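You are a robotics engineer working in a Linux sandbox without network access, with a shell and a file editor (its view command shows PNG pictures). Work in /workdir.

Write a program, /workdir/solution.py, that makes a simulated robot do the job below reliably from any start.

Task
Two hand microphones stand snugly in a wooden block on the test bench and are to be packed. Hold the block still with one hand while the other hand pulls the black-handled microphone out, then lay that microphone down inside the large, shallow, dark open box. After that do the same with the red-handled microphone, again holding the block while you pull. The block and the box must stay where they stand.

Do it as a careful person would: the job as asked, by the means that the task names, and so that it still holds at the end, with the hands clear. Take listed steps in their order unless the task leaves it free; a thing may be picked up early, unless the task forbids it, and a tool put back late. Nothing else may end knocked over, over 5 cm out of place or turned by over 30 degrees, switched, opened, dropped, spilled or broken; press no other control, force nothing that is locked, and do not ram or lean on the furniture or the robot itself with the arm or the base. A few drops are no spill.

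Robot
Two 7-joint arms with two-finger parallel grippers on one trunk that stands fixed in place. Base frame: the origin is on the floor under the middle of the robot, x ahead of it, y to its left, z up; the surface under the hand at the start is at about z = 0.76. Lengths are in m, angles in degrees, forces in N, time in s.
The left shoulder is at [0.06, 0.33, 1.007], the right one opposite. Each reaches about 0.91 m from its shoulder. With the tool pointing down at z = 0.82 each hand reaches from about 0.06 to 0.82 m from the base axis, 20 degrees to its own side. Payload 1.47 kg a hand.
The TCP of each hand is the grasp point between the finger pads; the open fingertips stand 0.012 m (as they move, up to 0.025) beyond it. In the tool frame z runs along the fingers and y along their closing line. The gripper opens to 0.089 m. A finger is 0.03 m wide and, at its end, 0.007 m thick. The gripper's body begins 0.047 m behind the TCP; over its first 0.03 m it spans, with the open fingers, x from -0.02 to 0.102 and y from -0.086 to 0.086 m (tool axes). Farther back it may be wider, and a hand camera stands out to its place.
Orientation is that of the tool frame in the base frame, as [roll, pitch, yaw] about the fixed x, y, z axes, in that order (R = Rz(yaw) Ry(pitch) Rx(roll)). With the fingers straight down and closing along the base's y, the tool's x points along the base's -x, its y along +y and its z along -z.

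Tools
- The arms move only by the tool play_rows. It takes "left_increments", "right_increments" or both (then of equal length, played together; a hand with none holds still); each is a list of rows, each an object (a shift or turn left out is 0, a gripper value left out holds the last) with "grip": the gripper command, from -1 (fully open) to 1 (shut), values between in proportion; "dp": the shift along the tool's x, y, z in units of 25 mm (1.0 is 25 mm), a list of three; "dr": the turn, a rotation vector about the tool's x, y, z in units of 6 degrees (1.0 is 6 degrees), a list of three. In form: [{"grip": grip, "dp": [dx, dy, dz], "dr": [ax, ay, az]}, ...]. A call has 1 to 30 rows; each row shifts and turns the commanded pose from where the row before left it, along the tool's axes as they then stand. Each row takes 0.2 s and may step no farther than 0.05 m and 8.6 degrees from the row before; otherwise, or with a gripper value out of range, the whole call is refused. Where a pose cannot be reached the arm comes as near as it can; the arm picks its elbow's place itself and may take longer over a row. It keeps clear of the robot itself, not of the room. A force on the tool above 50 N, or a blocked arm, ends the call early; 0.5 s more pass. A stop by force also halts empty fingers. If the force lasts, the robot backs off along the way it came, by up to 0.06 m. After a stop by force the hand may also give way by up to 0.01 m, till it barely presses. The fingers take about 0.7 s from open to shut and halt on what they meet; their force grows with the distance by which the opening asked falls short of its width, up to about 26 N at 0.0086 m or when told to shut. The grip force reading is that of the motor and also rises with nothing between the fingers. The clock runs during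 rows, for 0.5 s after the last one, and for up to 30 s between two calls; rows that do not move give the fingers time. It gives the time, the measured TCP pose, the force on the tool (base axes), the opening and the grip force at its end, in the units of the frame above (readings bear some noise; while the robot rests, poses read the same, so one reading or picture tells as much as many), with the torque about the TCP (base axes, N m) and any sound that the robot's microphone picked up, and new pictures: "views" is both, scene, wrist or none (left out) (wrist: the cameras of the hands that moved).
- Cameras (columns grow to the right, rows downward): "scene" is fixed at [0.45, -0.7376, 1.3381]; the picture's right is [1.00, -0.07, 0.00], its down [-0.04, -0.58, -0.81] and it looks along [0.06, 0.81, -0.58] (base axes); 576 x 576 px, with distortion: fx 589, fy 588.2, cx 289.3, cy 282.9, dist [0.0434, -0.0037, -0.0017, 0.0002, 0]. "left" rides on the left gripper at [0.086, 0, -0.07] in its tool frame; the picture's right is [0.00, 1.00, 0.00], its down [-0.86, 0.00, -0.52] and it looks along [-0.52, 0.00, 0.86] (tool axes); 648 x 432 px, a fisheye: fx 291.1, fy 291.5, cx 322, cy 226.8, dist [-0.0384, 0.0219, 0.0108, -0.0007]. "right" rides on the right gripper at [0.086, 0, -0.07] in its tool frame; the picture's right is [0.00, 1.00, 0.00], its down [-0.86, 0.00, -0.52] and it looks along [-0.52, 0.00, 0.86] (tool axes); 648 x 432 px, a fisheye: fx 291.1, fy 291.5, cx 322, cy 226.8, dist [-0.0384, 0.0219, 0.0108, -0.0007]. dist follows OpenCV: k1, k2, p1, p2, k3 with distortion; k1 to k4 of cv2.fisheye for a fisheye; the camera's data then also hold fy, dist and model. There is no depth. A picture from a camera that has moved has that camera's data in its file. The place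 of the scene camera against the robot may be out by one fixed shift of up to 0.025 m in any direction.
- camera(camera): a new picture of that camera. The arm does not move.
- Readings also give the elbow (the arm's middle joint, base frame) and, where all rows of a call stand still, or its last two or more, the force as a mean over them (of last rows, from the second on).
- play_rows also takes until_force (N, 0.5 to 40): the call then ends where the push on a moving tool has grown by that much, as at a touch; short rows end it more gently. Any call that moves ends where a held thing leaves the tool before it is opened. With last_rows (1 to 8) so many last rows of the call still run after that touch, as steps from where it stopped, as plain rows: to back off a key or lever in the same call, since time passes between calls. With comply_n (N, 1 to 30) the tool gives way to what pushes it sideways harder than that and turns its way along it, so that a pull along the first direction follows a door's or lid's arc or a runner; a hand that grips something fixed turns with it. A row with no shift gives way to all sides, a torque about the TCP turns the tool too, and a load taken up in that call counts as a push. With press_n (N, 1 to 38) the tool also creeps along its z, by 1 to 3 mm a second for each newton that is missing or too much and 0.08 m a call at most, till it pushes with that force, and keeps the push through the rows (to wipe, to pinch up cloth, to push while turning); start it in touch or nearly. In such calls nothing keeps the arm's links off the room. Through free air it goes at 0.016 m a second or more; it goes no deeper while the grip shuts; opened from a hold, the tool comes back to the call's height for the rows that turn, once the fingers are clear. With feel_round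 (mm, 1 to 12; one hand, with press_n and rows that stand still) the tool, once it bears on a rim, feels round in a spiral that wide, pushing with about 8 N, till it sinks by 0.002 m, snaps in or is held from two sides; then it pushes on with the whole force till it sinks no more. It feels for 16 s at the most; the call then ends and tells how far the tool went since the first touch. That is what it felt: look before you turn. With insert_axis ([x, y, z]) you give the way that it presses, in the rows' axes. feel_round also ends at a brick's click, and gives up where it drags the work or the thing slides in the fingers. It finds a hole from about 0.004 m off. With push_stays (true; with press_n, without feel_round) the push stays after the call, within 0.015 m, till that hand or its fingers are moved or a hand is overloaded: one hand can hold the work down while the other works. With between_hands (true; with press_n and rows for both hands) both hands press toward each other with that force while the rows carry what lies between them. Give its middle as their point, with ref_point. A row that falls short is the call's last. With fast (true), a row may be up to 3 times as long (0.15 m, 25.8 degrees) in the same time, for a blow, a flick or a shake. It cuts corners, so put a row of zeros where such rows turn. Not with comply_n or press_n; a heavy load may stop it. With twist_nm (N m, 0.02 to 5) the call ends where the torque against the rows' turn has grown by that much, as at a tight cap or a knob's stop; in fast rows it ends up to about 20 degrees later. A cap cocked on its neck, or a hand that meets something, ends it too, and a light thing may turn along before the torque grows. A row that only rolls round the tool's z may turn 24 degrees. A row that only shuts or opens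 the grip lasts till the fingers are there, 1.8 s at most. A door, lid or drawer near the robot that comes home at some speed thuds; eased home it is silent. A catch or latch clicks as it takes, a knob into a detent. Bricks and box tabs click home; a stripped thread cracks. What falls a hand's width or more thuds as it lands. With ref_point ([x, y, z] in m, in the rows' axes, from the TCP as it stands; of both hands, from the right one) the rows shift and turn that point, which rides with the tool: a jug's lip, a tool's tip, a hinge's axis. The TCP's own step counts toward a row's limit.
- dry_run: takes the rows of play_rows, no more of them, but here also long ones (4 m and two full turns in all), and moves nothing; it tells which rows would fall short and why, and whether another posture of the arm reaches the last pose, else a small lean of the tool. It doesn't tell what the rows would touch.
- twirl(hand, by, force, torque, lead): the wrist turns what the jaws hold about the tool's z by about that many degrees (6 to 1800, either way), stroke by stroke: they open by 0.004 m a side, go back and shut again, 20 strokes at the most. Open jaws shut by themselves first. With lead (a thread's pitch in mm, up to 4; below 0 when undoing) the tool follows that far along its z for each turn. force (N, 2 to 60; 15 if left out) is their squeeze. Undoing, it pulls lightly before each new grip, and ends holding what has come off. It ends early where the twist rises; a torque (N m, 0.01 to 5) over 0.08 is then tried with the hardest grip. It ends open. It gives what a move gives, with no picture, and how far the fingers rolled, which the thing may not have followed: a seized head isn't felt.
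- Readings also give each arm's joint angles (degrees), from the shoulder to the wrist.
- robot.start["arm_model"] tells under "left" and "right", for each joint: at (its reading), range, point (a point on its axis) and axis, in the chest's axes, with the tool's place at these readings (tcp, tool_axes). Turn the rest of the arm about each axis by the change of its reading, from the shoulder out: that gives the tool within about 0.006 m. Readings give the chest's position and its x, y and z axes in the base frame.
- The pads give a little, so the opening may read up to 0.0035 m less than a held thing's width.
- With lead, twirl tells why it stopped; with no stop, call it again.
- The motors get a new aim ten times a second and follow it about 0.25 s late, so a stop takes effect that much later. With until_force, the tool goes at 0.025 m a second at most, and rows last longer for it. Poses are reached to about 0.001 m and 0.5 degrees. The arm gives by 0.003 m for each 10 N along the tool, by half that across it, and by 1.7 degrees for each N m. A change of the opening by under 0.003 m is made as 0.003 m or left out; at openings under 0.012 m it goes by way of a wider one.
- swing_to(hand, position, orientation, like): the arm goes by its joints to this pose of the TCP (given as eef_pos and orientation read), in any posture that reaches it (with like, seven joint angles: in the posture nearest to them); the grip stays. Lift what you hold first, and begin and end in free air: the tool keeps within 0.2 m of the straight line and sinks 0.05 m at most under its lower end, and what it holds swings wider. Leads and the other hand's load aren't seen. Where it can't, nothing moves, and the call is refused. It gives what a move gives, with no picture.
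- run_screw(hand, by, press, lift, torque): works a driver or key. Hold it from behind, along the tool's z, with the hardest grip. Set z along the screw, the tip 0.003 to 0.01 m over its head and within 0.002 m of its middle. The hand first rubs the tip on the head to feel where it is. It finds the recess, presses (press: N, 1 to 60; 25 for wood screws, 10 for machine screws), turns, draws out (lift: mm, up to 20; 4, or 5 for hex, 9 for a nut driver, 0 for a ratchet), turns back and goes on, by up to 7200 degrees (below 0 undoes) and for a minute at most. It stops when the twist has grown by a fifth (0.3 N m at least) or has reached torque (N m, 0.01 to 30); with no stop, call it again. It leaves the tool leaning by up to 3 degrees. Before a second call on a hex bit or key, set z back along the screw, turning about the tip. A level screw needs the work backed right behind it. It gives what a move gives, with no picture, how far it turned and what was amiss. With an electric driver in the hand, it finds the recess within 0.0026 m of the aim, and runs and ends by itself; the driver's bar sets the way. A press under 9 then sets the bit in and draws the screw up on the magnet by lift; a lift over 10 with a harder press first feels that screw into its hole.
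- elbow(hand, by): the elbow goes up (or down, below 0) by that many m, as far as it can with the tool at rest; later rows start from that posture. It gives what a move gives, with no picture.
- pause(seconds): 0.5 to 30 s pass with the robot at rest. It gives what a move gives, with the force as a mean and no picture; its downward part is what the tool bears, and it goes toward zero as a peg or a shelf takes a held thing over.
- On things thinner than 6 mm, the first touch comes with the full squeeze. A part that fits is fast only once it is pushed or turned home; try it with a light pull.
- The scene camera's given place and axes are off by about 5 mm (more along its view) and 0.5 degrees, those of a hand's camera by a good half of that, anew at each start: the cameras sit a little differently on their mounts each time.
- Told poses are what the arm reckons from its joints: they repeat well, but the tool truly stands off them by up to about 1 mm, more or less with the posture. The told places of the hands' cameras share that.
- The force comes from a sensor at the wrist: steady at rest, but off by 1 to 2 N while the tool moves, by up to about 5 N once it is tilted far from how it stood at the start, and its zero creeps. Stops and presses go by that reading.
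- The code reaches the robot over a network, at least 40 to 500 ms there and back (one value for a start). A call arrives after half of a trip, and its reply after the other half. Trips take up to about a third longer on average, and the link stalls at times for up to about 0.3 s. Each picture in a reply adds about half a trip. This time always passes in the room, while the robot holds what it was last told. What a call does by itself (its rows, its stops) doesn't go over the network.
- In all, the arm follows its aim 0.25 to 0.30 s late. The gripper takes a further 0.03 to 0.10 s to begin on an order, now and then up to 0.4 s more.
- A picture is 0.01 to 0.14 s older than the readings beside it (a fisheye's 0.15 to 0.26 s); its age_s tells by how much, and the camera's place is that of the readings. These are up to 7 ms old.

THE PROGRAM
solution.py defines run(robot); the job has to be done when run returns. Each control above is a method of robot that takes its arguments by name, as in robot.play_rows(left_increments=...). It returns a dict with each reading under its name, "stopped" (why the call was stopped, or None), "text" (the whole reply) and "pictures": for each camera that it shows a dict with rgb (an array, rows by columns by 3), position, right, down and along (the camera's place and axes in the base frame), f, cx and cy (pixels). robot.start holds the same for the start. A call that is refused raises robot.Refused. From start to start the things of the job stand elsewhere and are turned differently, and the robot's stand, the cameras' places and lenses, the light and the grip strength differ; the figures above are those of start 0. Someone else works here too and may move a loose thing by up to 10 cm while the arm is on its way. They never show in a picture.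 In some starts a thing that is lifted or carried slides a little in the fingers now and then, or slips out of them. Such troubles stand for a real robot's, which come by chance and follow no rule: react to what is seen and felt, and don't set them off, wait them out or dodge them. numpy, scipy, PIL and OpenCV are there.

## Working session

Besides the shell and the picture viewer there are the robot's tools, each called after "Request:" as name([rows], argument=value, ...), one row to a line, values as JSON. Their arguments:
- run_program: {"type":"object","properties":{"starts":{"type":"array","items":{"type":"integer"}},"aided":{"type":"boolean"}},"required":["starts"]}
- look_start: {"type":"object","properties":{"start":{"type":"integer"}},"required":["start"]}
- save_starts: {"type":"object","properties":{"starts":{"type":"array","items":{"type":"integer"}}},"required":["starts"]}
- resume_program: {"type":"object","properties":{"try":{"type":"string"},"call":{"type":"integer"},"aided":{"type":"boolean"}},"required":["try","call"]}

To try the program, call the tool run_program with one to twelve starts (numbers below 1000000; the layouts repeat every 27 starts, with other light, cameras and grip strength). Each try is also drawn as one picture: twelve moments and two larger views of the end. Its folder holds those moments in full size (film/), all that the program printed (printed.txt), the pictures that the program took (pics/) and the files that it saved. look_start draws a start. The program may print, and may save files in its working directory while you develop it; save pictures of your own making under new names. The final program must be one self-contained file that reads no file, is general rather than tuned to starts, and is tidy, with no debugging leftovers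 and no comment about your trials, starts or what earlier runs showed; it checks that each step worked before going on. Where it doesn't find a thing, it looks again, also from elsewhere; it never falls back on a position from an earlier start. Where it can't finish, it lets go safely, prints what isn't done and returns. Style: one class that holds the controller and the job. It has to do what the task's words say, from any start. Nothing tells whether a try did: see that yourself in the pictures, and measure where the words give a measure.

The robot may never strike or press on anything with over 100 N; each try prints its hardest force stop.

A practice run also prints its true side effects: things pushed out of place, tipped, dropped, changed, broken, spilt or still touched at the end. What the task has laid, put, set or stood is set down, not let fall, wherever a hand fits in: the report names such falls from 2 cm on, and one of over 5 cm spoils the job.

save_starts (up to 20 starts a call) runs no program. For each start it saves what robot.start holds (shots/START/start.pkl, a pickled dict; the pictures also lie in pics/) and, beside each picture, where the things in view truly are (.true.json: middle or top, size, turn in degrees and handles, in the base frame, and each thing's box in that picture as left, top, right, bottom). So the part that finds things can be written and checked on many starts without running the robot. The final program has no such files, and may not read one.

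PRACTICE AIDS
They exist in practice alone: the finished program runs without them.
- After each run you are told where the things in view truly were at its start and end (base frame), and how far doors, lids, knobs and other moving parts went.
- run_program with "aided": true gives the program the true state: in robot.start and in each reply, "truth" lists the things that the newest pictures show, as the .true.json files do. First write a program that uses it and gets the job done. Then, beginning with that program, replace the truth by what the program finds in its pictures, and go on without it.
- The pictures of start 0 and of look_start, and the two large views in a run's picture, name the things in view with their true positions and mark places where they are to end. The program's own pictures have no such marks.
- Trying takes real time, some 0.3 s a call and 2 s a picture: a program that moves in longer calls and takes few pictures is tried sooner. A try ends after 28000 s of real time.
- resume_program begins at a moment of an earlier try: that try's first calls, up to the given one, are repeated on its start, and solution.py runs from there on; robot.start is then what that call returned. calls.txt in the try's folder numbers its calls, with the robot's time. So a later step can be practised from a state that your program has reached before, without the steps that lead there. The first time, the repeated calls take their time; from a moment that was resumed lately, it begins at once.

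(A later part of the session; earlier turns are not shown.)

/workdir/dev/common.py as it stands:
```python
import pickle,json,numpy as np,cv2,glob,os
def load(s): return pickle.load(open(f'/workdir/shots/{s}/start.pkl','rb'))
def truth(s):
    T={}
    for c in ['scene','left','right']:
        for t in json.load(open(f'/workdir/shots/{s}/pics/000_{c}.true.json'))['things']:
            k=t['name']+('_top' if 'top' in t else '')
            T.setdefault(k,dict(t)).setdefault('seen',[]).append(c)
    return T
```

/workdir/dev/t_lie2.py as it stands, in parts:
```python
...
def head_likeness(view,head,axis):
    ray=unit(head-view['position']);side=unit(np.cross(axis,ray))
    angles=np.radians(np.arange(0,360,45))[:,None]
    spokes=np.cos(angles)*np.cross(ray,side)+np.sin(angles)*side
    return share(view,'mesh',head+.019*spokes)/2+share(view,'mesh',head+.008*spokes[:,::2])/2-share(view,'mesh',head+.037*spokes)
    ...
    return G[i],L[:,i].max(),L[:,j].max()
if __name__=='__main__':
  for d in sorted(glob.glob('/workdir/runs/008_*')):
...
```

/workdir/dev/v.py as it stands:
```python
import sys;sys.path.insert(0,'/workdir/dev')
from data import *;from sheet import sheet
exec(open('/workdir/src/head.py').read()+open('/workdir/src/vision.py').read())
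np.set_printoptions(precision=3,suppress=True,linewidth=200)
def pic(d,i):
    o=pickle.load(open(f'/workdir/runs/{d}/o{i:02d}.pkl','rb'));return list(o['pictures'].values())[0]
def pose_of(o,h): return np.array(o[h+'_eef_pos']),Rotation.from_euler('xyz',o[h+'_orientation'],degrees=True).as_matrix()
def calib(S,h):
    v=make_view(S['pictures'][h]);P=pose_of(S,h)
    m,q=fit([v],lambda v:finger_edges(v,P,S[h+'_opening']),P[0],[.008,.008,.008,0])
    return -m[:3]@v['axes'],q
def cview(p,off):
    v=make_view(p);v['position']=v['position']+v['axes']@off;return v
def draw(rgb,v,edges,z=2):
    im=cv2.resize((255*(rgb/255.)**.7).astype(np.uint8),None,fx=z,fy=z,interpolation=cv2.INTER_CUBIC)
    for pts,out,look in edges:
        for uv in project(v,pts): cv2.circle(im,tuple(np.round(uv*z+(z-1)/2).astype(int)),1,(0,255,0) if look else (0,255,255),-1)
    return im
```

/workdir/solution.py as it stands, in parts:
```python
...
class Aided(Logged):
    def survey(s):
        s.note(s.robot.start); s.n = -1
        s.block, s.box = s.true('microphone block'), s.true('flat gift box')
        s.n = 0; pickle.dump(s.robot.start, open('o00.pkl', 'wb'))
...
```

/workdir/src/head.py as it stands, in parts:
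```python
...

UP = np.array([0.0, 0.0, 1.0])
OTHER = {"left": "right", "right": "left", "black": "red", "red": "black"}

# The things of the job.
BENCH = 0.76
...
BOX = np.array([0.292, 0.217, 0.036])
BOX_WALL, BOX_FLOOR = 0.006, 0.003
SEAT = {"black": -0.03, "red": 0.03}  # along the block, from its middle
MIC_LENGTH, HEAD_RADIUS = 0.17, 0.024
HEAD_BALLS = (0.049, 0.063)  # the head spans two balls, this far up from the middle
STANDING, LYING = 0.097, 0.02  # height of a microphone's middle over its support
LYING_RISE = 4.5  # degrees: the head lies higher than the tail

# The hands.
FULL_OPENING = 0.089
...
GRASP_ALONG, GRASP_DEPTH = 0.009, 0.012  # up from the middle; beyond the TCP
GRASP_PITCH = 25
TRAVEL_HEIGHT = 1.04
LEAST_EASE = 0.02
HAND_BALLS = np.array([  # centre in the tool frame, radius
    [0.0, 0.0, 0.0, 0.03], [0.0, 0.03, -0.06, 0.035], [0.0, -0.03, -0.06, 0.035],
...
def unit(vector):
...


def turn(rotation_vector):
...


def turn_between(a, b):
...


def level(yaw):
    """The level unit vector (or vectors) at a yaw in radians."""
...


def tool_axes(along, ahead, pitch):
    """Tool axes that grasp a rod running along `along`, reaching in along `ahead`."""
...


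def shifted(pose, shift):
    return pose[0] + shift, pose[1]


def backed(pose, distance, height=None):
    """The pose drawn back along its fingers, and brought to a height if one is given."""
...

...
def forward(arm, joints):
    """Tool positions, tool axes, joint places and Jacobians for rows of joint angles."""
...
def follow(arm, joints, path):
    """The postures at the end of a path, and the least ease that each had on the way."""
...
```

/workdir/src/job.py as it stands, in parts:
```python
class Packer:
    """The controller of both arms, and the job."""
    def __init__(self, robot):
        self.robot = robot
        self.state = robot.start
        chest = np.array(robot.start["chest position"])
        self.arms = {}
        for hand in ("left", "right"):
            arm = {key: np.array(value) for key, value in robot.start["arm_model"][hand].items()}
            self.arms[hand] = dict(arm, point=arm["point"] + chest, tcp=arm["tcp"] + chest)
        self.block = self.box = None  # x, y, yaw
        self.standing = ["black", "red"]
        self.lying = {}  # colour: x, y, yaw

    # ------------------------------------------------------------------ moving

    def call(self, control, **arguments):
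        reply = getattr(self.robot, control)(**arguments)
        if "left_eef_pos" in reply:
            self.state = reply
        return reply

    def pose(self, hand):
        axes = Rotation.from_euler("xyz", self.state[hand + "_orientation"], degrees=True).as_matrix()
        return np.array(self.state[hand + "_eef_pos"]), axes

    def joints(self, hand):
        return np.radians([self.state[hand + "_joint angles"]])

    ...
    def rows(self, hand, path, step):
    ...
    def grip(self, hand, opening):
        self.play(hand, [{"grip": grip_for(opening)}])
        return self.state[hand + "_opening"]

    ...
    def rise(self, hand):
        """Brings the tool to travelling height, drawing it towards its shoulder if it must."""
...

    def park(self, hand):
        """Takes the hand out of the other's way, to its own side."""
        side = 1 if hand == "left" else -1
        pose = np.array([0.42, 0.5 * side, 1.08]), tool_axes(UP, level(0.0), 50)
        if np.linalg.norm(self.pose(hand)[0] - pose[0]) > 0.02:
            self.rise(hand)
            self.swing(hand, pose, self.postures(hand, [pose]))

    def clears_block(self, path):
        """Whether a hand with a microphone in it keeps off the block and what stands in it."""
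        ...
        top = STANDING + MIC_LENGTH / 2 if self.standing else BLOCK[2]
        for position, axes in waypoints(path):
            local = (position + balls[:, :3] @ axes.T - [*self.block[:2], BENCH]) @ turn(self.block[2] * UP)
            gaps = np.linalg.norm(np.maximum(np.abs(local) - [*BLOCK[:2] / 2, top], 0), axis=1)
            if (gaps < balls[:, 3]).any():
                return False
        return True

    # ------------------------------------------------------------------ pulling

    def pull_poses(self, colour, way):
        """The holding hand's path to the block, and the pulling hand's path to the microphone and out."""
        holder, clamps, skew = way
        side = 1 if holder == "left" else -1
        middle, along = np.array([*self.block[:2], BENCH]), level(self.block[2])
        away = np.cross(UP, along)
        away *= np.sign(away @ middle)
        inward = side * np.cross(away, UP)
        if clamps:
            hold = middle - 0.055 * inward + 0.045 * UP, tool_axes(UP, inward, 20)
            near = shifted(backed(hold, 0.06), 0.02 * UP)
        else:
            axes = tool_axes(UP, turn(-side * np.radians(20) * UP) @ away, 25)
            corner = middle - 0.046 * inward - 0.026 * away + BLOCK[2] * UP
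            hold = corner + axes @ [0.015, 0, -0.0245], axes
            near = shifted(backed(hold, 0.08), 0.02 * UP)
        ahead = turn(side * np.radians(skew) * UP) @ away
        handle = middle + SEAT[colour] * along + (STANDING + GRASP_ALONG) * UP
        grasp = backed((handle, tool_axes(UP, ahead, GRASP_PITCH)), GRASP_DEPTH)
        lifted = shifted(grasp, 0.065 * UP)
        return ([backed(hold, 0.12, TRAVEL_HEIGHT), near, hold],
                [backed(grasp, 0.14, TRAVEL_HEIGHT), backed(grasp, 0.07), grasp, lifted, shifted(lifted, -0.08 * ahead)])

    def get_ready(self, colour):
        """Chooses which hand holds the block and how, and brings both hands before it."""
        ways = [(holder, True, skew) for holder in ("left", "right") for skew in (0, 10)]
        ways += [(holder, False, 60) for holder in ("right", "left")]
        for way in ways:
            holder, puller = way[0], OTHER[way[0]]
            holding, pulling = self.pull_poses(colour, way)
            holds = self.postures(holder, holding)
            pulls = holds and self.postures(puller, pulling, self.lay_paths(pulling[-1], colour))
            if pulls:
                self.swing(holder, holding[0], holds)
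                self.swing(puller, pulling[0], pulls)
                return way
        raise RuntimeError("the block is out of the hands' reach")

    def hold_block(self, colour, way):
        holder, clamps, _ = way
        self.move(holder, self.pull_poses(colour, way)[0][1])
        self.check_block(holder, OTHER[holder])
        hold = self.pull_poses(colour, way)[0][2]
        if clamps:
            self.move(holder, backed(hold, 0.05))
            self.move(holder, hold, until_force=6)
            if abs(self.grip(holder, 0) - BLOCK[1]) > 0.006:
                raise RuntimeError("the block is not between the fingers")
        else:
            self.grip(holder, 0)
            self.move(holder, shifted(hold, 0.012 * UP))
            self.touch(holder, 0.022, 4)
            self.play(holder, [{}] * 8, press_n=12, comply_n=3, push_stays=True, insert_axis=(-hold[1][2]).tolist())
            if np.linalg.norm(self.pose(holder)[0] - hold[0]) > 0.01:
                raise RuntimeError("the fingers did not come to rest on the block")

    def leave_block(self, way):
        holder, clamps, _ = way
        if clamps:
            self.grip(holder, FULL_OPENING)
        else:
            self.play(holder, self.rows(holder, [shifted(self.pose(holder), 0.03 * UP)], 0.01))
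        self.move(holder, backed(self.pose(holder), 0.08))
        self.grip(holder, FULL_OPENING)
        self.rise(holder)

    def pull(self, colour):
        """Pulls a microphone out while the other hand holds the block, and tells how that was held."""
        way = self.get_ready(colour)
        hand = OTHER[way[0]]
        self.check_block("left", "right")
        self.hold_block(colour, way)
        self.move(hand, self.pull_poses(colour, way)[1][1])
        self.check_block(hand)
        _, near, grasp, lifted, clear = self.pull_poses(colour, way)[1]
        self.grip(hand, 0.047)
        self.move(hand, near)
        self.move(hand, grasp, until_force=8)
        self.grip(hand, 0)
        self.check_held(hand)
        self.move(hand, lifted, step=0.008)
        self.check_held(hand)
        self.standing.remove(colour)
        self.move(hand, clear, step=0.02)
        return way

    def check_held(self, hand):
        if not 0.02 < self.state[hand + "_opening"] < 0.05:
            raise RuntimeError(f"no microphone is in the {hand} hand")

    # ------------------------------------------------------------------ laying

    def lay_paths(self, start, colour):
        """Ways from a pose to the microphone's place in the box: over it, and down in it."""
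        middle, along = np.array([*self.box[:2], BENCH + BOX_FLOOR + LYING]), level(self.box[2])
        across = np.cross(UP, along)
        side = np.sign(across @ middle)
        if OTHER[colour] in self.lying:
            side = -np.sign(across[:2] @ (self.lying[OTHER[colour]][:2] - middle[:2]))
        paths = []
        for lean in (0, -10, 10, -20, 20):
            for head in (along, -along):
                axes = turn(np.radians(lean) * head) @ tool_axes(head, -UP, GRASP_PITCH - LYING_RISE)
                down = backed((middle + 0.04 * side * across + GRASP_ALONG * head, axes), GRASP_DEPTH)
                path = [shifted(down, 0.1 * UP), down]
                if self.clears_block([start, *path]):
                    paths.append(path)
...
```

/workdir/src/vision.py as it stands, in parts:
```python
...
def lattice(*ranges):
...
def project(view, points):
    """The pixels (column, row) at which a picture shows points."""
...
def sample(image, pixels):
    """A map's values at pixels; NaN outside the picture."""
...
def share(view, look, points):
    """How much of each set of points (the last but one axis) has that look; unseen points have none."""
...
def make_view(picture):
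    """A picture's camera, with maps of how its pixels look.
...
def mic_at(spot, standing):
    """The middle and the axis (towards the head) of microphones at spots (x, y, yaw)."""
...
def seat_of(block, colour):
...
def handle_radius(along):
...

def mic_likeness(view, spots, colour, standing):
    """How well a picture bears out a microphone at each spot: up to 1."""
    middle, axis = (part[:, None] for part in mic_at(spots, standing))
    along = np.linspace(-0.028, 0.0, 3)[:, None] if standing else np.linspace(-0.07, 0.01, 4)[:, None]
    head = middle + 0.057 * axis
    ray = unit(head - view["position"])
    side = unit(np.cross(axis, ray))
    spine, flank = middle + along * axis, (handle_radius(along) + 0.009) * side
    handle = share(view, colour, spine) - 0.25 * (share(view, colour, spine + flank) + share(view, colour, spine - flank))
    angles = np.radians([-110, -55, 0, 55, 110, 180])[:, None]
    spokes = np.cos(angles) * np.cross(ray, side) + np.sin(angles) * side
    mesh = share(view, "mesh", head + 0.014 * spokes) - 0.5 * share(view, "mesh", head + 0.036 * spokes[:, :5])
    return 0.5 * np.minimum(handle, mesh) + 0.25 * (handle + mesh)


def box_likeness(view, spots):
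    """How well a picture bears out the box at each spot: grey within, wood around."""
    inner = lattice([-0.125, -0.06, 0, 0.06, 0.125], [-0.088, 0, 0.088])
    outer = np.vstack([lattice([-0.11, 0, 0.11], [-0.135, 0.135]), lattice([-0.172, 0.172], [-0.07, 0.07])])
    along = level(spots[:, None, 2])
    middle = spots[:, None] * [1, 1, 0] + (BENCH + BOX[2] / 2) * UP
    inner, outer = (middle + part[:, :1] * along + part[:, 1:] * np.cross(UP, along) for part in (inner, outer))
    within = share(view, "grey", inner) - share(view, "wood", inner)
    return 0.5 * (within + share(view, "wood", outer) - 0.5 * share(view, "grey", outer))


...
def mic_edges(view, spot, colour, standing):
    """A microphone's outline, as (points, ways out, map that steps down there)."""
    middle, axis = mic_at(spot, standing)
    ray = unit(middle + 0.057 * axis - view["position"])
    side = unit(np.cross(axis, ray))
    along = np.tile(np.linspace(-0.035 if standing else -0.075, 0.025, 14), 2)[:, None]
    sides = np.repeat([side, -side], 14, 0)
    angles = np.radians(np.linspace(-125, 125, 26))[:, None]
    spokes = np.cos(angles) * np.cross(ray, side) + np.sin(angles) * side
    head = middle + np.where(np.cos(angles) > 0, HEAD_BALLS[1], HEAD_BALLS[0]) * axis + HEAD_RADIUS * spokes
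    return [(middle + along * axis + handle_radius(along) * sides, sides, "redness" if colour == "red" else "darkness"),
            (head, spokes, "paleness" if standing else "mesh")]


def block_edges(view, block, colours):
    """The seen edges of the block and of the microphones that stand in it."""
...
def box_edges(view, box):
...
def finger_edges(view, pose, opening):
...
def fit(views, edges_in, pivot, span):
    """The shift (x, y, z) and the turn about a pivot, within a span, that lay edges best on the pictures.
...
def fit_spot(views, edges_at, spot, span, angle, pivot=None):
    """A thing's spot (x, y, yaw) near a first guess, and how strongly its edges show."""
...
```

View /workdir/view/sheet.png

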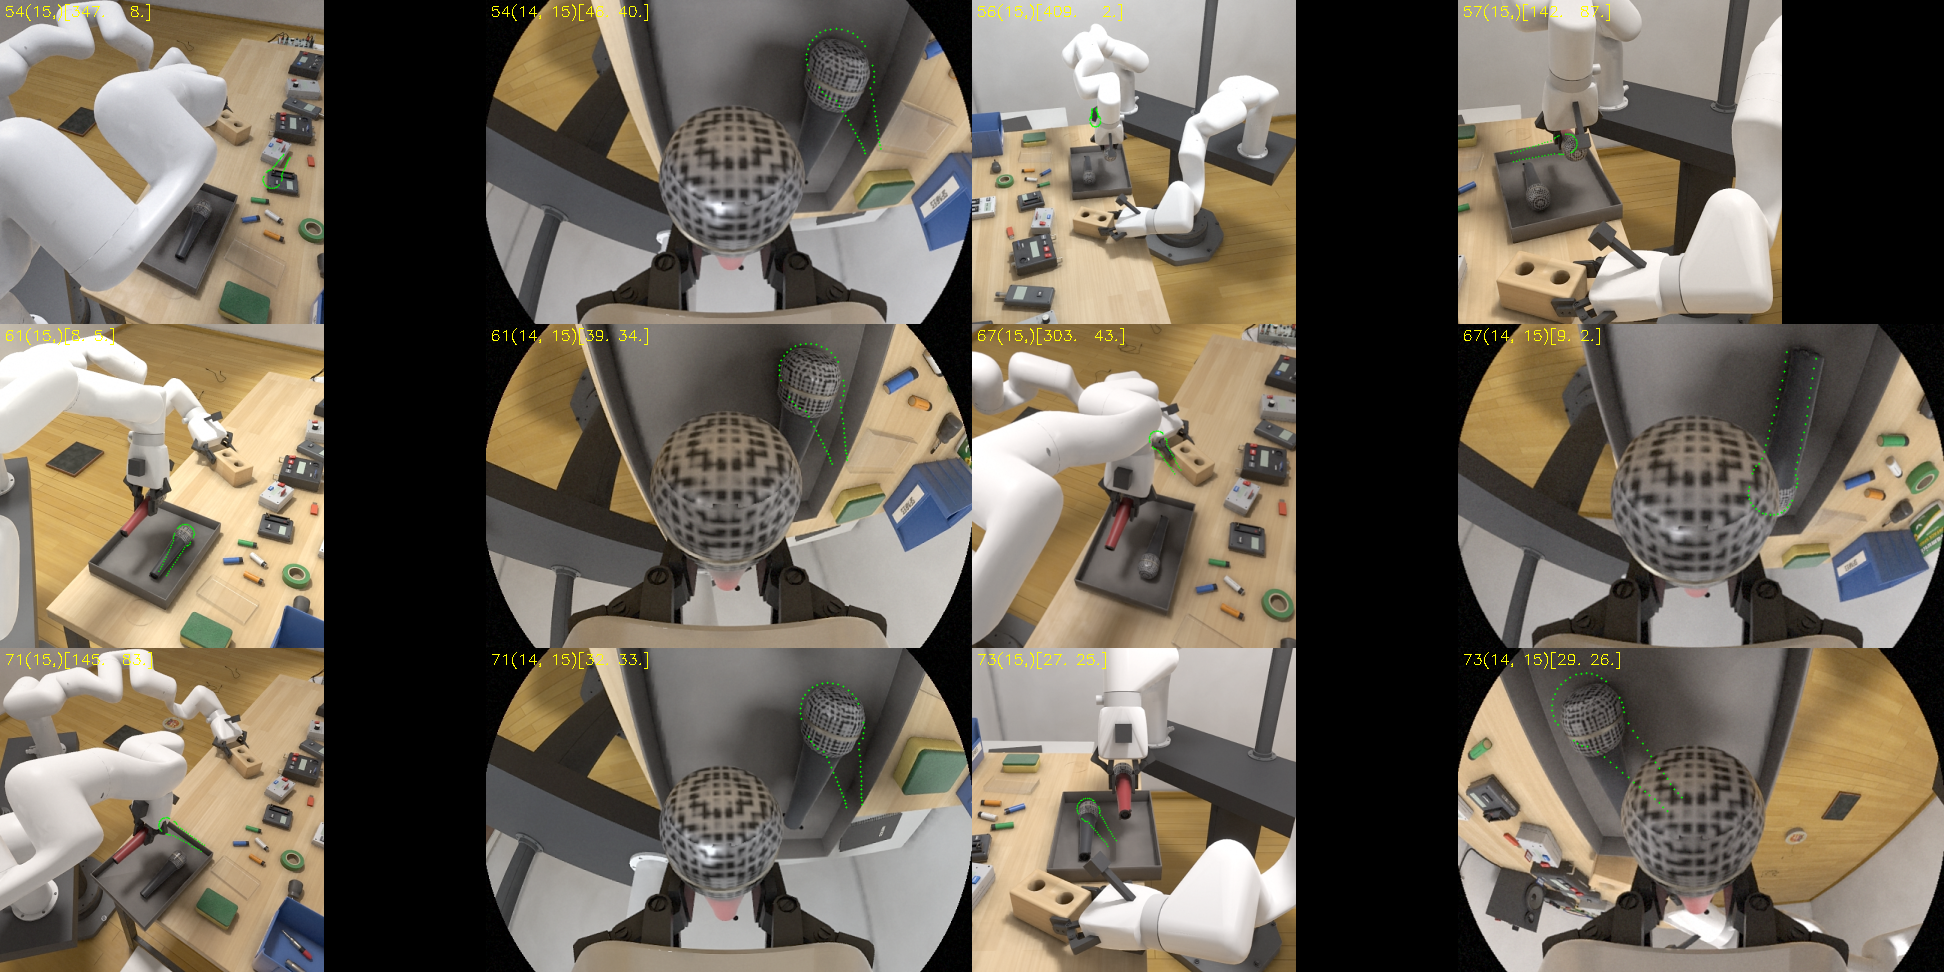

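```bash
cd /workdir; python3 - <<'E'
s=open('src/vision.py').read()
a=s.index('def mic_likeness');b=s.index('def box_likeness')
s=s[:a]+'''def head_likeness(view, heads):
    """How well a picture bears out a microphone's head at each point: mesh within, none around."""
    rays = unit(heads - view["position"])[:, None]
    side = unit(np.cross(view["axes"][:, 1], rays))
    angles = np.radians(np.arange(0, 360, 45))[:, None]
    spokes = np.cos(angles) * np.cross(rays, side) + np.sin(angles) * side
    core, rim, around = (share(view, "mesh", heads[:, None] + radius * spokes) for radius in (0.008, 0.019, 0.037))
    return (core + rim) / 2 - around


def mic_likeness(view, spots, colour, standing):
    """How well a picture bears out a microphone at each spot: up to 1."""
    middle, axis = mic_at(spots, standing)
    along = np.linspace(-0.028, 0.0, 3)[:, None] if standing else np.linspace(-0.075, 0.01, 6)[:, None]
    spine, radius = middle[:, None] + along * axis[:, None], handle_radius(along)
    across = unit(np.cross(axis[:, None], spine - view["position"]))
    handle = 0.4 * share(view, colour, spine) - 0.3 * share(view, "mesh", spine)
    for side in (across, -across):
        within, beside = (sample(view[HANDLE_EDGE[colour]], project(view, spine + by * side))
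                          for by in (0.4 * radius, radius + 0.007))
        handle += 0.3 * np.nan_to_num(np.clip(within - beside, -1, 1)).mean(1)
    head = head_likeness(view, middle + HEAD_ALONG * axis)
    return 0.5 * np.minimum(handle, head) + 0.25 * (handle + head)


'''+s[b:]
s=s.replace('''"redness" if colour == "red" else "darkness"''','HANDLE_EDGE[colour]').replace('middle + 0.057 * axis','middle + HEAD_ALONG * axis')
open('src/vision.py','w').write(s)
h=open('src/head.py').read()
h=h.replace('''HEAD_BALLS = (0.049, 0.063)  # the head spans two balls, this far up from the middle
''','''HEAD_BALLS = (0.049, 0.063)  # the head spans two balls, this far up from the middle
HEAD_ALONG = np.mean(HEAD_BALLS)
HANDLE_EDGE = {"black": "darkness", "red": "redness"}
''')
open('src/head.py','w').write(h)
E
cd dev; python3 t_coarse.py
```

```text
scene 52 med [21.129  3.     0.866  0.53   0.15 ] max [36.964  9.     0.94   0.659] minq [0.743 0.754 0.776]
(1, 2) 12 med [3.672 3.    0.799 0.394 0.312] max [5.453 9.    0.878 0.648] minq [0.746 0.769 0.775]
(3, 4) 12 med [3.69  3.    0.82  0.486 0.316] max [5.537 9.    0.854 0.59 ] minq [0.767 0.772 0.774]
(5,) 12 med [5.728 3.    0.899 0.622 0.151] max [12.967 21.     0.954  0.666] minq [0.66  0.689 0.815]
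(9, 10) 10 med [4.427 0.    0.849 0.337 0.178] max [5.203 0.    0.885 0.446] minq [0.738 0.804 0.812]
(11, 12) 10 med [4.08  0.    0.888 0.694 0.184] max [4.693 0.    0.925 0.844] minq [0.842 0.871 0.872]
(13,) 10 med [4.389 0.    0.862 0.352 0.089] max [10.823  0.     0.901  0.397] minq [0.79  0.812 0.829]
```

```bash
cd /workdir; cat >> src/vision.py <<'E'


def spots_around(spot, span, step):
    """A grid of spots around one; over all the bench within reach if there is none."""
    if spot is None:
        return lattice(np.arange(0.2, 1.1, step), np.arange(-0.7, 0.7, step), [0.0])
    steps = np.arange(-span, span, step)
    return lattice(spot[0] + steps, spot[1] + steps, [0.0])


def all_round(spots, along, step):
    """Things at every yaw that have a part, that far along them, at one of the spots."""
    yaws = np.radians(np.arange(0, 360, step))
    return (spots[:, None] + np.outer(yaws, UP) - along * level(yaws)).reshape(-1, 3)


def find_block(views, colours, last, anywhere=False):
    """The spot of the block with these microphones in it, and their least likeness."""
    def likeness(blocks, colour):
        return np.array([mic_likeness(view, seat_of(blocks, colour), colour, True) for view in views])

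    seats = spots_around(None if anywhere else last, 0.16, 0.006)
    seats = seats[np.argsort(-sum(mic_likeness(view, seats, "red", True) for view in views))[:300]]
    if "black" in colours:
        blocks = all_round(seats, SEAT["red"], 6)
    else:
        blocks = seats + last[2] * UP - SEAT["red"] * level(last[2])
    guess = blocks[np.argmax(sum(likeness(blocks, colour).sum(0) for colour in colours))]
    fits = [fit_spot(views, lambda view, spot: block_edges(view, spot, colours), spot, 0.015, 20,
                     lambda spot: np.mean([seat_of(spot, colour) for colour in colours], 0))
            for spot in (guess, last) if spot is not None]
    block = max(fits, key=lambda found: found[1])[0]
    return block, min(likeness(block[None], colour).max() for colour in colours)


def find_box(views, last, anywhere=False):
    """The spot of the box, and its likeness."""
    boxes = all_round(spots_around(None if anywhere else last, 0.14, 0.02), 0, 10)
    boxes = boxes[boxes[:, 2] < np.pi]
    guess = boxes[np.argmax(sum(box_likeness(view, boxes) for view in views))]
    fits = [fit_spot(views, box_edges, spot, 0.04, 12) for spot in (guess, last) if spot is not None]
    box = max(fits, key=lambda found: found[1])[0]
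    return box, max(box_likeness(view, box[None])[0] for view in views)


def find_lying(views, colour, around, span, taken):
    """The spot of a lying microphone away from those taken, and its likeness in the two best views."""
    heads = spots_around(around, span, 0.006)
    for spot in taken:
        heads = heads[np.linalg.norm((heads - spot - HEAD_ALONG * level(spot[2]))[:, :2], axis=1) > 0.035]
    likeness = sum(head_likeness(view, heads + (BENCH + HEAD_RADIUS + BOX_FLOOR / 2) * UP) for view in views)
    mics = all_round(heads[np.argsort(-likeness)[:300]], HEAD_ALONG, 5)
    likeness = np.array([mic_likeness(view, mics, colour, False) for view in views])
    best = np.argmax(likeness.sum(0))
    mic, _ = fit_spot(views, lambda view, spot: mic_edges(view, spot, colour, False), mics[best], 0.008, 8)
    return mic, np.sort(likeness[:, best])[-2:].mean()


def in_box_axes(mic, box):
    """Where a lying microphone's head and tail are, along and across the box."""
    ends = mic + np.outer([HEAD_ALONG, -MIC_LENGTH / 2], level(mic[2]))
    return ((ends - box) @ turn(box[2] * UP))[:, :2]
E
python3 - <<'E'
h=open('/workdir/src/head.py').read()
h=h.replace('''UP = np.array([0.0, 0.0, 1.0])
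''','''UP = np.array([0.0, 0.0, 1.0])
HANDS, COLOURS = ("left", "right"), ("black", "red")
''')
h=h.replace('''LEAST_EASE = 0.02
''','''LEAST_EASE, LEAST_LIKENESS = 0.02, 0.5
TRIES = 7
LOOKOUTS = (  # for each hand: x, y and the heading in degrees
    {"left": (0.55, 0.28, -30), "right": (0.3, -0.3, 20)},
    {"left": (0.35, 0.12, -40), "right": (0.55, -0.3, 45)})
''')
open('/workdir/src/head.py','w').write(h)
s=open('/workdir/src/job.py').read()
a=s.index('        self.block = self.box = None');b=s.index('    # ------------------------------------------------------------------ moving')
s=s[:a]+'''        self.camera_shift = {camera: np.zeros(3) for camera in robot.start["pictures"]}
        self.block = self.box = None  # spots: x, y, yaw
        self.standing = list(COLOURS)  # the microphones in the block
        self.lying = {}  # the spots of those seen lying
        self.laid = set()  # those that were set down in the box
        self.carrier = None  # the hand that carries one

'''+s[b:]
s=s.replace('''        for hand in ("left", "right"):
            arm =''','''        for hand in HANDS:
            arm =''')
s=s.replace('''    def park(self, hand):
        """Takes the hand out of the other's way, to its own side."""
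        side = 1 if hand == "left" else -1
        pose = np.array([0.42, 0.5 * side, 1.08]), tool_axes(UP, level(0.0), 50)
        if np.linalg.norm(self.pose(hand)[0] - pose[0]) > 0.02:
            self.rise(hand)
            self.swing(hand, pose, self.postures(hand, [pose]))
''','''    def withdraw(self, hand):
        """Lets go of what the fingers hold or press, backs off and rises."""
        if self.pose(hand)[0][2] < TRAVEL_HEIGHT - 0.05:
            opening = self.state[hand + "_opening"]
            if opening < 0.01:
                self.play(hand, self.rows(hand, [shifted(self.pose(hand), 0.03 * UP)], 0.01))
            else:
                self.grip(hand, opening + 0.019)
            self.move(hand, backed(self.pose(hand), 0.08))
            self.rise(hand)
        if self.state[hand + "_opening"] < FULL_OPENING - 0.005:
            self.grip(hand, FULL_OPENING)

    def station(self, hand, x, y, heading):
        """Stations an empty hand high over the bench, its camera looking ahead and down."""
        pose = np.array([x, y, 1.08]), tool_axes(UP, level(np.radians(heading)), 50)
        if np.linalg.norm(self.pose(hand)[0] - pose[0]) > 0.02:
            self.withdraw(hand)
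            self.swing(hand, pose, self.postures(hand, [pose]))

    def park(self, hand):
        """Takes the hand out of the other's way, to its own side."""
        self.station(hand, 0.42, 0.5 if hand == "left" else -0.5, 0)
''')
s=s.replace('''    # ------------------------------------------------------------------ pulling
''','''    # ------------------------------------------------------------------ seeing

    def view(self, camera, picture):
        view = make_view(picture)
        view["position"] += view["axes"] @ self.camera_shift[camera]
        return view

    def look(self, *cameras):
        return [self.view(camera, self.call("camera", camera=camera)["pictures"][camera]) for camera in cameras]

    def calibrate(self, camera, view, edges_in, span):
        """Corrects a camera's place by edges whose own place is known."""
        move, strength = fit([view], edges_in, np.zeros(3), [*span, 0])
        if strength > 0.2:
            view["position"] -= move[:3]
            self.camera_shift[camera] = -move[:3] @ view["axes"]

    def survey(self):
        """Finds the box and the block in the first pictures."""
        views = {camera: make_view(picture) for camera, picture in self.robot.start["pictures"].items()}
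        for hand in HANDS:
            fingers = self.pose(hand), self.state[hand + "_opening"]
            self.calibrate(hand, views[hand], lambda view: finger_edges(view, *fingers), [0.008] * 3)
        box, likeness = find_box(list(views.values()), None)
        if likeness < LEAST_LIKENESS:
            raise RuntimeError("the box is not in sight")
        self.box, _ = fit_spot([views[hand] for hand in HANDS], box_edges, box, 0.04, 12)
        self.calibrate("scene", views["scene"], lambda view: box_edges(view, self.box), [0.04, 0.04, 0])
        block, likeness = find_block([views["scene"]], self.standing, None)
        if likeness < LEAST_LIKENESS:
            raise RuntimeError("the block is not in sight")
        self.block = block

    def check_block(self, hands, leeway):
        """Finds the block anew from close by; the hands' plan holds only if it is within the leeway."""
        block, likeness = find_block(self.look(*hands), self.standing, self.block)
        if likeness < LEAST_LIKENESS:
            raise RuntimeError("the microphones are not seen in the block")
        change = max(np.linalg.norm((seat_of(block, colour) - seat_of(self.block, colour))[:2]) for colour in COLOURS)
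        self.block = block
        if change > leeway:
            raise RuntimeError("the block is not where it was")

    def check_box(self, *hands):
        box, likeness = find_box(self.look(*hands, "scene"), self.box)
        if likeness < LEAST_LIKENESS:
            raise RuntimeError("the box is not seen near where it was")
        self.box = box

    def check_lying(self, views, colour, around, span):
        self.lying.pop(colour, None)
        mic, likeness = find_lying(views, colour, around, span, self.lying.values())
        if likeness > LEAST_LIKENESS:
            self.lying[colour] = mic
        return colour in self.lying

    def unpacked(self):
        """The microphones that have not yet been both set down in the box and seen lying there."""
        return [colour for colour in COLOURS if colour not in self.laid or colour not in self.lying
                or (np.abs(in_box_axes(self.lying[colour], self.box)) > BOX[:2] / 2).any()]

    def look_around(self):
        """Looks for everything afresh, from one pair of lookouts after another."""
        for hand in HANDS:
            self.park(hand)
        views = self.look("scene")
        for lookout in LOOKOUTS:
            for hand in HANDS:
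                self.station(hand, *lookout[hand])
            views += self.look(*HANDS)
            for hand in HANDS:
                self.park(hand)
            if self.find_all(views):
                return
        raise RuntimeError("the box or a microphone is nowhere to be seen")

    def find_all(self, views):
        """Finds the box, and each microphone in the block or lying; tells whether none is missing."""
        box, likeness = find_box(views, self.box, anywhere=True)
        if likeness < LEAST_LIKENESS:
            return False
        self.box, self.standing, self.lying = box, [], {}
        for colours in (COLOURS, COLOURS[1:]) if self.block is not None else (COLOURS,):
            block, likeness = find_block(views, colours, self.block, anywhere=True)
            if likeness > LEAST_LIKENESS and not self.laid.intersection(colours):
                self.block, self.standing = block, list(colours)
                break
        return self.block is not None and all(
            colour in self.standing or self.check_lying(views, colour, None, 0) for colour in COLOURS[::-1])

    # ------------------------------------------------------------------ pulling
''')
s=s.replace('''for holder in ("left", "right") for skew''','for holder in HANDS for skew').replace('''for holder in ("right", "left")]''','for holder in HANDS[::-1]]')
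s=s.replace('''                self.swing(holder, holding[0], holds)
                self.swing(puller, pulling[0], pulls)
''','''                self.swing(puller, pulling[0], pulls)
                self.swing(holder, holding[0], holds)
''')
s=s.replace('self.check_block(holder, OTHER[holder])','self.check_block(HANDS, 0.02)')
a=s.index('    def leave_block');
s=s[:a]+'''    def pull(self, colour):
        """Pulls a microphone out while the other hand holds the block."""
        way = self.get_ready(colour)
        hand = OTHER[way[0]]
        self.check_block(HANDS, 0.05)
        self.hold_block(colour, way)
        self.move(hand, self.pull_poses(colour, way)[1][1])
        self.check_block([hand], 0.02)
        _, near, grasp, lifted, clear = self.pull_poses(colour, way)[1]
        self.grip(hand, 0.047)
        self.move(hand, near)
        self.move(hand, grasp, until_force=8)
        self.take(hand, lifted)
        self.standing.remove(colour)
        self.move(hand, clear, step=0.02)

    def take(self, hand, lifted):
        """Shuts the fingers on a handle and lifts it."""
        self.grip(hand, 0)
        self.check_held(hand)
        self.move(hand, lifted, step=0.008)
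        self.check_held(hand)
        self.carrier = hand

    def holds_mic(self, hand):
        return 0.02 < self.state[hand + "_opening"] < 0.05

    def check_held(self, hand):
        if not self.holds_mic(hand):
            raise RuntimeError(f"no microphone is in the {hand} hand")

    # ------------------------------------------------------------------ laying

    def lay_spots(self, colour):
        """The microphone's place in the box, either way round: on the far side, or beside the other one."""
        across = level(self.box[2] + np.pi / 2)
        offset = 0.04 * np.sign(across @ self.box)
        if OTHER[colour] in self.lying:
            other = in_box_axes(self.lying[OTHER[colour]], self.box)[:, 1]
            side = np.sign(other.sum())
            offset = side * (np.min(side * other - [HEAD_RADIUS, handle_radius(-1)]) + BOX_WALL - BOX[1] / 2) / 2
        return [self.box + offset * across + yaw * UP for yaw in (0, np.pi)]

    def paths_down(self, spots, start=None):
        """Ways to the grasp of a microphone that lies at one of the spots: over it, and down at it."""
        paths = []
        for lean in (0, -10, 10, -20, 20):
            for spot in spots:
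                middle, head = mic_at(spot, False)[0], level(spot[2])
                axes = turn(np.radians(lean) * head) @ tool_axes(head, -UP, GRASP_PITCH - LYING_RISE)
                down = backed((middle + GRASP_ALONG * head, axes), GRASP_DEPTH)
                path = [shifted(down, 0.1 * UP), down]
                if self.clears_block([start or path[0], *path]):
                    paths.append(path)
        return paths

    def best_path_down(self, hand, spots):
        start, best = self.pose(hand), (0, None)
        for path in self.paths_down(spots, start):
            ease = follow(self.arms[hand], self.joints(hand), [start, *path])[1][0]
            lean = abs(path[0][1][2, 1])
            merit = min(ease, 0.05) + 0.1 - 0.05 * lean - 0.01 * np.linalg.norm(turn_between(start[1], path[0][1]))
            if ease > LEAST_EASE / 2 and merit > best[0]:
                best = merit, path
        if best[1] is None:
            raise RuntimeError(f"the {hand} hand has no straight way down to its goal")
        return best[1]

    def swing_over(self, hands, spots, then=()):
        """Swings one of the hands over one of the spots, in a posture that also reaches the next ones."""
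        for over, down in self.paths_down(spots):
            high = shifted(over, (TRAVEL_HEIGHT - over[0][2]) * UP)
            for hand in hands:
                postures = self.postures(hand, [high, down, over], self.paths_down(then, over))
                if postures:
                    self.swing(hand, high, postures)
                    return hand
        raise RuntimeError("no hand reaches the place")

    def set_down(self, hand, spots):
        """Lowers the carried microphone till it rests, lets go and rises off it."""
        over, down = self.best_path_down(hand, spots)
        self.move(hand, over, shifted(down, 0.03 * UP), step=0.02)
        self.check_held(hand)
        self.touch(hand, 0.04, 2.5)
        self.grip(hand, 0.052)
        self.carrier = None
        self.move(hand, over, step=0.02)
        self.grip(hand, FULL_OPENING)

    def lay(self, colour):
        """Lays the carried microphone in the box, and looks whether all that were laid lie there."""
        hand = self.carrier
        if hand == "left":
            self.park("right")
        self.move(hand, self.best_path_down(hand, self.lay_spots(colour))[0], step=0.02)
        self.check_box(hand)
        self.set_down(hand, self.lay_spots(colour))
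        self.laid.add(colour)
        views = self.look(hand)
        for each in (colour, OTHER[colour]):
            if each in self.laid and (not self.check_lying(views, each, self.box, 0.16) or each in self.unpacked()):
                raise RuntimeError(f"the {each} microphone is not seen lying in the box")
        self.rise(hand)

    def pick_up(self, colour):
        """Picks up a microphone that has come to lie elsewhere than it was meant to."""
        hand = self.swing_over(HANDS[::-1], [self.lying[colour]], self.lay_spots(colour))
        for _ in range(2):
            self.move(hand, self.best_path_down(hand, [self.lying[colour]])[0])
            if not self.check_lying(self.look(hand), colour, self.lying[colour], 0.12):
                raise RuntimeError(f"the {colour} microphone is not seen under the hand")
        over, down = self.best_path_down(hand, [self.lying[colour]])
        self.grip(hand, 0.052)
        self.move(hand, over, shifted(down, 0.05 * UP))
        self.move(hand, down, until_force=6)
        del self.lying[colour]
        self.laid.discard(colour)
        self.take(hand, over)

    # ------------------------------------------------------------------ the job

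    def recover(self):
        """Gets the hands clear after a trouble, and takes stock."""
        self.call("pause", seconds=1)
        if self.carrier and not self.holds_mic(self.carrier):
            self.carrier = None
        for hand in HANDS:
            if hand != self.carrier:
                self.withdraw(hand)
        if self.carrier:
            free = OTHER[self.carrier]
            self.rise(self.carrier)
            self.park(free)
            self.check_box(*HANDS)
            self.swing_over([self.carrier], self.lay_spots(self.unpacked()[0]))
        else:
            self.look_around()

    def pack(self):
        while self.unpacked():
            colour = self.unpacked()[0]
            if not self.carrier:
                self.pull(colour) if colour in self.standing else self.pick_up(colour)
            self.lay(colour)
            for hand in HANDS:
                self.withdraw(hand)

    def let_go(self):
        """Sets down what is still carried, and takes the hands clear."""
        for hand in HANDS:
            try:
                if hand == self.carrier and self.holds_mic(hand):
                    self.set_down(hand, self.lay_spots(self.unpacked()[0]))
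                self.withdraw(hand)
            except (RuntimeError, self.robot.Refused) as trouble:
                print(f"The {hand} hand is not clear: {trouble}.")

    def run(self):
        for attempt in range(TRIES):
            try:
                self.recover() if attempt else self.survey()
                self.pack()
                print("Both microphones lie in the box.")
                return
            except (RuntimeError, self.robot.Refused) as trouble:
                print(f"Trouble: {trouble}.")
        self.let_go()
        for colour in self.unpacked():
            print(f"Not done: the {colour} microphone is not packed.")
'''
s=s.replace('self.lay_paths(pulling[-1], colour))','self.paths_down(self.lay_spots(colour), pulling[-1]))')
s=s.replace('lifted = shifted(grasp, 0.065 * UP)','lifted = shifted(grasp, 0.07 * UP)')
open('/workdir/src/job.py','w').write(s)
E
cat > src/logged.py <<'E'


import pickle, time, traceback
_log = open('log.txt', 'w')
def log(*a): _log.write(' '.join(map(str, a)) + '\n'); _log.flush()
np.set_printoptions(precision=4, suppress=True, linewidth=200)
def _wrap(name):
    f = globals()[name]
    def g(*a, **k):
        t = time.process_time(); r = f(*a, **k); J = Logged.me
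        n = {'find_block': 'microphone block', 'find_box': 'flat gift box'}.get(name) or a[1] + ' hand microphone'
        e = ''
        if n in J.known:
            d = r[0] - J.true(n); per = np.pi if 'box' in name else 2 * np.pi if 'block' in name else np.pi / 2
            e = 'err %.1f mm %.1f deg' % (1000 * np.linalg.norm(d[:2]), np.degrees((d[2] + per / 2) % per - per / 2))
        log('  SEE', name, a[1] if name != 'find_box' else '', len(a[0]), r[0], 'like %.2f' % r[1], e, 'cpu %.1f' % (time.process_time() - t))
        return r
    globals()[name] = g
for _n in ('find_block', 'find_box', 'find_lying'): _wrap(_n)
class Logged(Packer):
    n = 0; known = {}; prev = {}; hand_prev = {}
    def call(s, control, **k):
        try: o = Packer.call(s, control, **k)
        except s.robot.Refused as e:
            log('!!REFUSED', control, str(e)[:200]); raise
        h = k.get('hand') or k.get('camera') or ('left' if 'left_increments' in k else 'right')
        st = s.state
        who = '/'.join(f.name for f in traceback.extract_stack()[-7:-1] if f.name not in ('call', 'play', 'run', '<module>', '<listcomp>', 'pack'))
        if h in OTHER and control != 'camera':
            log(f"t={st['time']} {control} {who} {h} p={st[h+'_eef_pos']} F={st[h+'_wrist_force']} w={st[h+'_opening']} q={st[h+'_joint angles']}", o['stopped'] or '')
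            for l in o['text'].split('\n'):
                if not l.startswith(('left_', 'right_', 'chest', 'time', 'left joints', 'right joints', 'stopped')): log('    #', l[:200])
        if o.get('pictures'):
            s.n += 1; o['who'] = who; o['standing'] = list(s.standing); o['shift'] = dict(s.camera_shift); pickle.dump(o, open(f'o{s.n:02d}.pkl', 'wb'))
            log(f"  picture {s.n} {who} {h}")
        s.note(o)
        return o
    def note(s, o):
        for t in o.get('truth', []):
            n = t['name']
            if 'top' in t: continue
            s.known[n] = t
            v = np.r_[t['centre'], t.get('yaw', 0) / 1000]
            if 'hand mic' not in n:
                if n in s.prev and np.abs(v - s.prev[n]).max() > .004: log('!!MOVED', n, s.prev[n], v, 't', s.state['time'])
                s.prev[n] = v
                continue
            for h in ('left', 'right'):
                p, R = s.pose(h); l = R.T @ (np.array(t['centre']) - p)
                if .02 < s.state[h + '_opening'] < .045 and np.linalg.norm(l) < .07 and abs(l[1]) < .02:
                    tilt = t['tilt'] - np.degrees(np.arccos((R @ [np.cos(.436), 0, -np.sin(.436)])[2]))
                    l = np.r_[l, tilt / 1000]
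                    if n not in s.hand_prev: s.hand_prev[n] = l; log('   inhand', n[:5], l)
                    elif np.abs(l - s.hand_prev[n]).max() > .004: log('!!SLID', n[:5], s.hand_prev[n], l, 't', s.state['time']); s.hand_prev[n] = l
    def true(s, name):
        t = s.known[name]; return np.array([*t['centre'][:2], np.radians(t['yaw'])])
    def recover(s):
        log('!!RECOVER'); Packer.recover(s)
#HOOK

_print = print
def print(*a): log('!!PRINT' if 'Both' not in a[0] else 'DONE', *a); _print(*a)
def run(robot):
    job = Logged.me = Logged(robot)
    job.note(robot.start); pickle.dump(robot.start, open('o00.pkl', 'wb'))
    try: job.run()
    except Exception as e:
        log('!!CRASH', traceback.format_exc()); _print('CRASH', e)
E
cat > mk.sh <<'E'
#!/bin/bash
cd /workdir
if [ "$1" = final ]; then cat src/head.py src/vision.py src/job.py > solution.py; printf '\n\ndef run(robot):\n    Packer(robot).run()\n' >> solution.py
else cat src/head.py src/vision.py src/job.py > solution.py; if [ -n "$1" ]; then sed "/#HOOK/r src/$1" src/logged.py >> solution.py; else cat src/logged.py >> solution.py; fi; fi
python3 -m py_compile solution.py; rm -rf __pycache__; wc -l solution.py
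E
chmod +x mk.sh; ./mk.sh
cat > dev/fake.py <<'E'
"offline kinematic stand-in for the robot, to test planning"
import sys,os,time,numpy as np
sys.path.insert(0,'/workdir/dev')
from common import load,truth
from scipy.spatial.transform import Rotation
ns={};exec(''.join(open(f'/workdir/src/{n}.py').read() for n in('head','vision','job')),ns);globals().update({k:v for k,v in ns.items() if not k.startswith('__')})
class Fake(Packer):
    def __init__(s,st,dblock=(0,0,0),dbox=(0,0,0)):
        class R: start=load(st);Refused=KeyError
        Packer.__init__(s,R);s.state=dict(s.state);T=truth(st)
        f=lambda n:np.array([*T[n]['centre'][:2],np.radians(T[n]['yaw'])])
        s.block,s.box=f('microphone block')+dblock,f('flat gift box')+dbox;s.out=[];s.low=1
    def set(s,h,q):
        p,R,P,_=forward(s.arms[h],q);s.state[h+'_eef_pos']=p[0];s.state[h+'_orientation']=Rotation.from_matrix(R[0]).as_euler('xyz',degrees=True);s.state[h+'_joint angles']=np.degrees(q[0])
    def move(s,h,*path,**k):
        q,e=follow(s.arms[h],s.joints(h),[s.pose(h),*path]);s.set(h,q);s.low=min(s.low,e[0])
        if e[0]<=0: raise RuntimeError('short '+sys._getframe(1).f_code.co_name)
    def swing(s,h,pose,P):
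        if not P: raise RuntimeError('no posture')
        s.out.append(h[0]);s.set(h,P[0][None])
    def grip(s,h,w): s.state[h+'_opening']=w;return .07
    def touch(s,h,d,f): s.move(h,shifted(s.pose(h),-(d-.01)*UP))
    def play(s,*a,**k): pass
    def check_held(s,h): pass
    def look(s,*a): return a
    def check_block(s,*a): pass
    def check_box(s,*a): s.out.append('lean%d'%round(np.degrees(np.arcsin(s.pose(a[0])[1][2,1]))))
    def check_lying(s,V,c,*a):
        if c not in s.lying:
            p,R=s.pose(V[0]);s.lying[c]=np.array([*(p+GRASP_DEPTH*R[:,2])[:2],np.arctan2(R[1,0],R[0,0])])
        return True
    def get_ready(s,c):
        w=Packer.get_ready(s,c);s.out.append(str(w).replace(' ',''));return w
if __name__=='__main__':
    for st in map(int,sys.argv[1:]):
        f=Fake(st);t=time.time()
        try:f.pack()
        except RuntimeError as e:f.out.append('FAIL '+str(e))
        print(st,round(time.time()-t),'ease %.3f'%f.low,*f.out,flush=True)
E
(python3 dev/fake.py $(seq 0 13) > /tmp/a.txt 2>&1 & python3 dev/fake.py $(seq 14 26) > /tmp/b.txt 2>&1; wait); cat /tmp/a.txt /tmp/b.txt
```

```text
950 solution.py
0 3 ease 0.061 r l ('left',True,0) lean0 r l ('left',True,0) lean0
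1 3 ease 0.057 r l ('left',True,0) lean0 r l ('left',True,0) lean0
2 3 ease 0.051 r l ('left',True,0) lean0 r l ('left',True,0) lean0
3 3 ease 0.040 r l ('left',True,0) lean0 r l ('left',True,0) lean0
4 3 ease 0.040 r l ('left',True,0) lean0 r l ('left',True,0) lean0
5 3 ease 0.044 r l ('left',True,0) lean0 r l ('left',True,0) lean0
6 3 ease 0.049 r l ('left',True,0) lean0 r l ('left',True,0) lean0
7 3 ease 0.033 r l ('left',True,0) lean0 r l ('left',True,0) lean0
8 3 ease 0.050 r l ('left',True,0) lean0 r l ('left',True,0) lean0
9 3 ease 0.047 r l ('left',True,0) lean0 r l ('left',True,0) lean0
10 3 ease 0.044 r l ('left',True,0) lean0 r l ('left',True,0) lean0
11 3 ease 0.045 r l ('left',True,0) lean0 r l ('left',True,0) lean0
12 3 ease 0.049 r l ('left',True,0) lean0 r l ('left',True,0) lean0
13 4 ease 0.028 r l ('left',True,10) lean0 r l ('left',True,0) lean0
14 3 ease 0.038 r l ('left',True,0) lean0 r l ('left',True,0) lean0
15 3 ease 0.050 r l ('left',True,0) lean10 r l ('left',True,0) lean0
16 3 ease 0.044 r l ('left',True,0) lean0 r l ('left',True,0) lean0
17 3 ease 0.035 r l ('left',True,0) lean0 r l ('left',True,0) lean0
18 3 ease 0.061 r l ('left',True,0) lean0 r l ('left',True,0) lean0
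19 3 ease 0.057 r l ('left',True,0) lean0 r l ('left',True,0) lean0
20 3 ease 0.050 r l ('left',True,0) lean0 r l ('left',True,0) lean0
21 3 ease 0.057 r l ('left',True,0) lean0 r l ('left',True,0) lean0
22 3 ease 0.034 r l ('left',True,0) lean0 r l ('left',True,0) lean0
23 3 ease 0.036 r l ('left',True,0) lean10 r l ('left',True,0) lean0
24 3 ease 0.052 l r ('right',False,60) r lean-10 l r ('right',False,60) r lean0
25 3 ease 0.018 l r ('right',False,60) r lean0 l r ('right',False,60) r lean0
26 3 ease 0.051 r l ('left',True,0) lean0 r l ('left',True,0) lean-10
```

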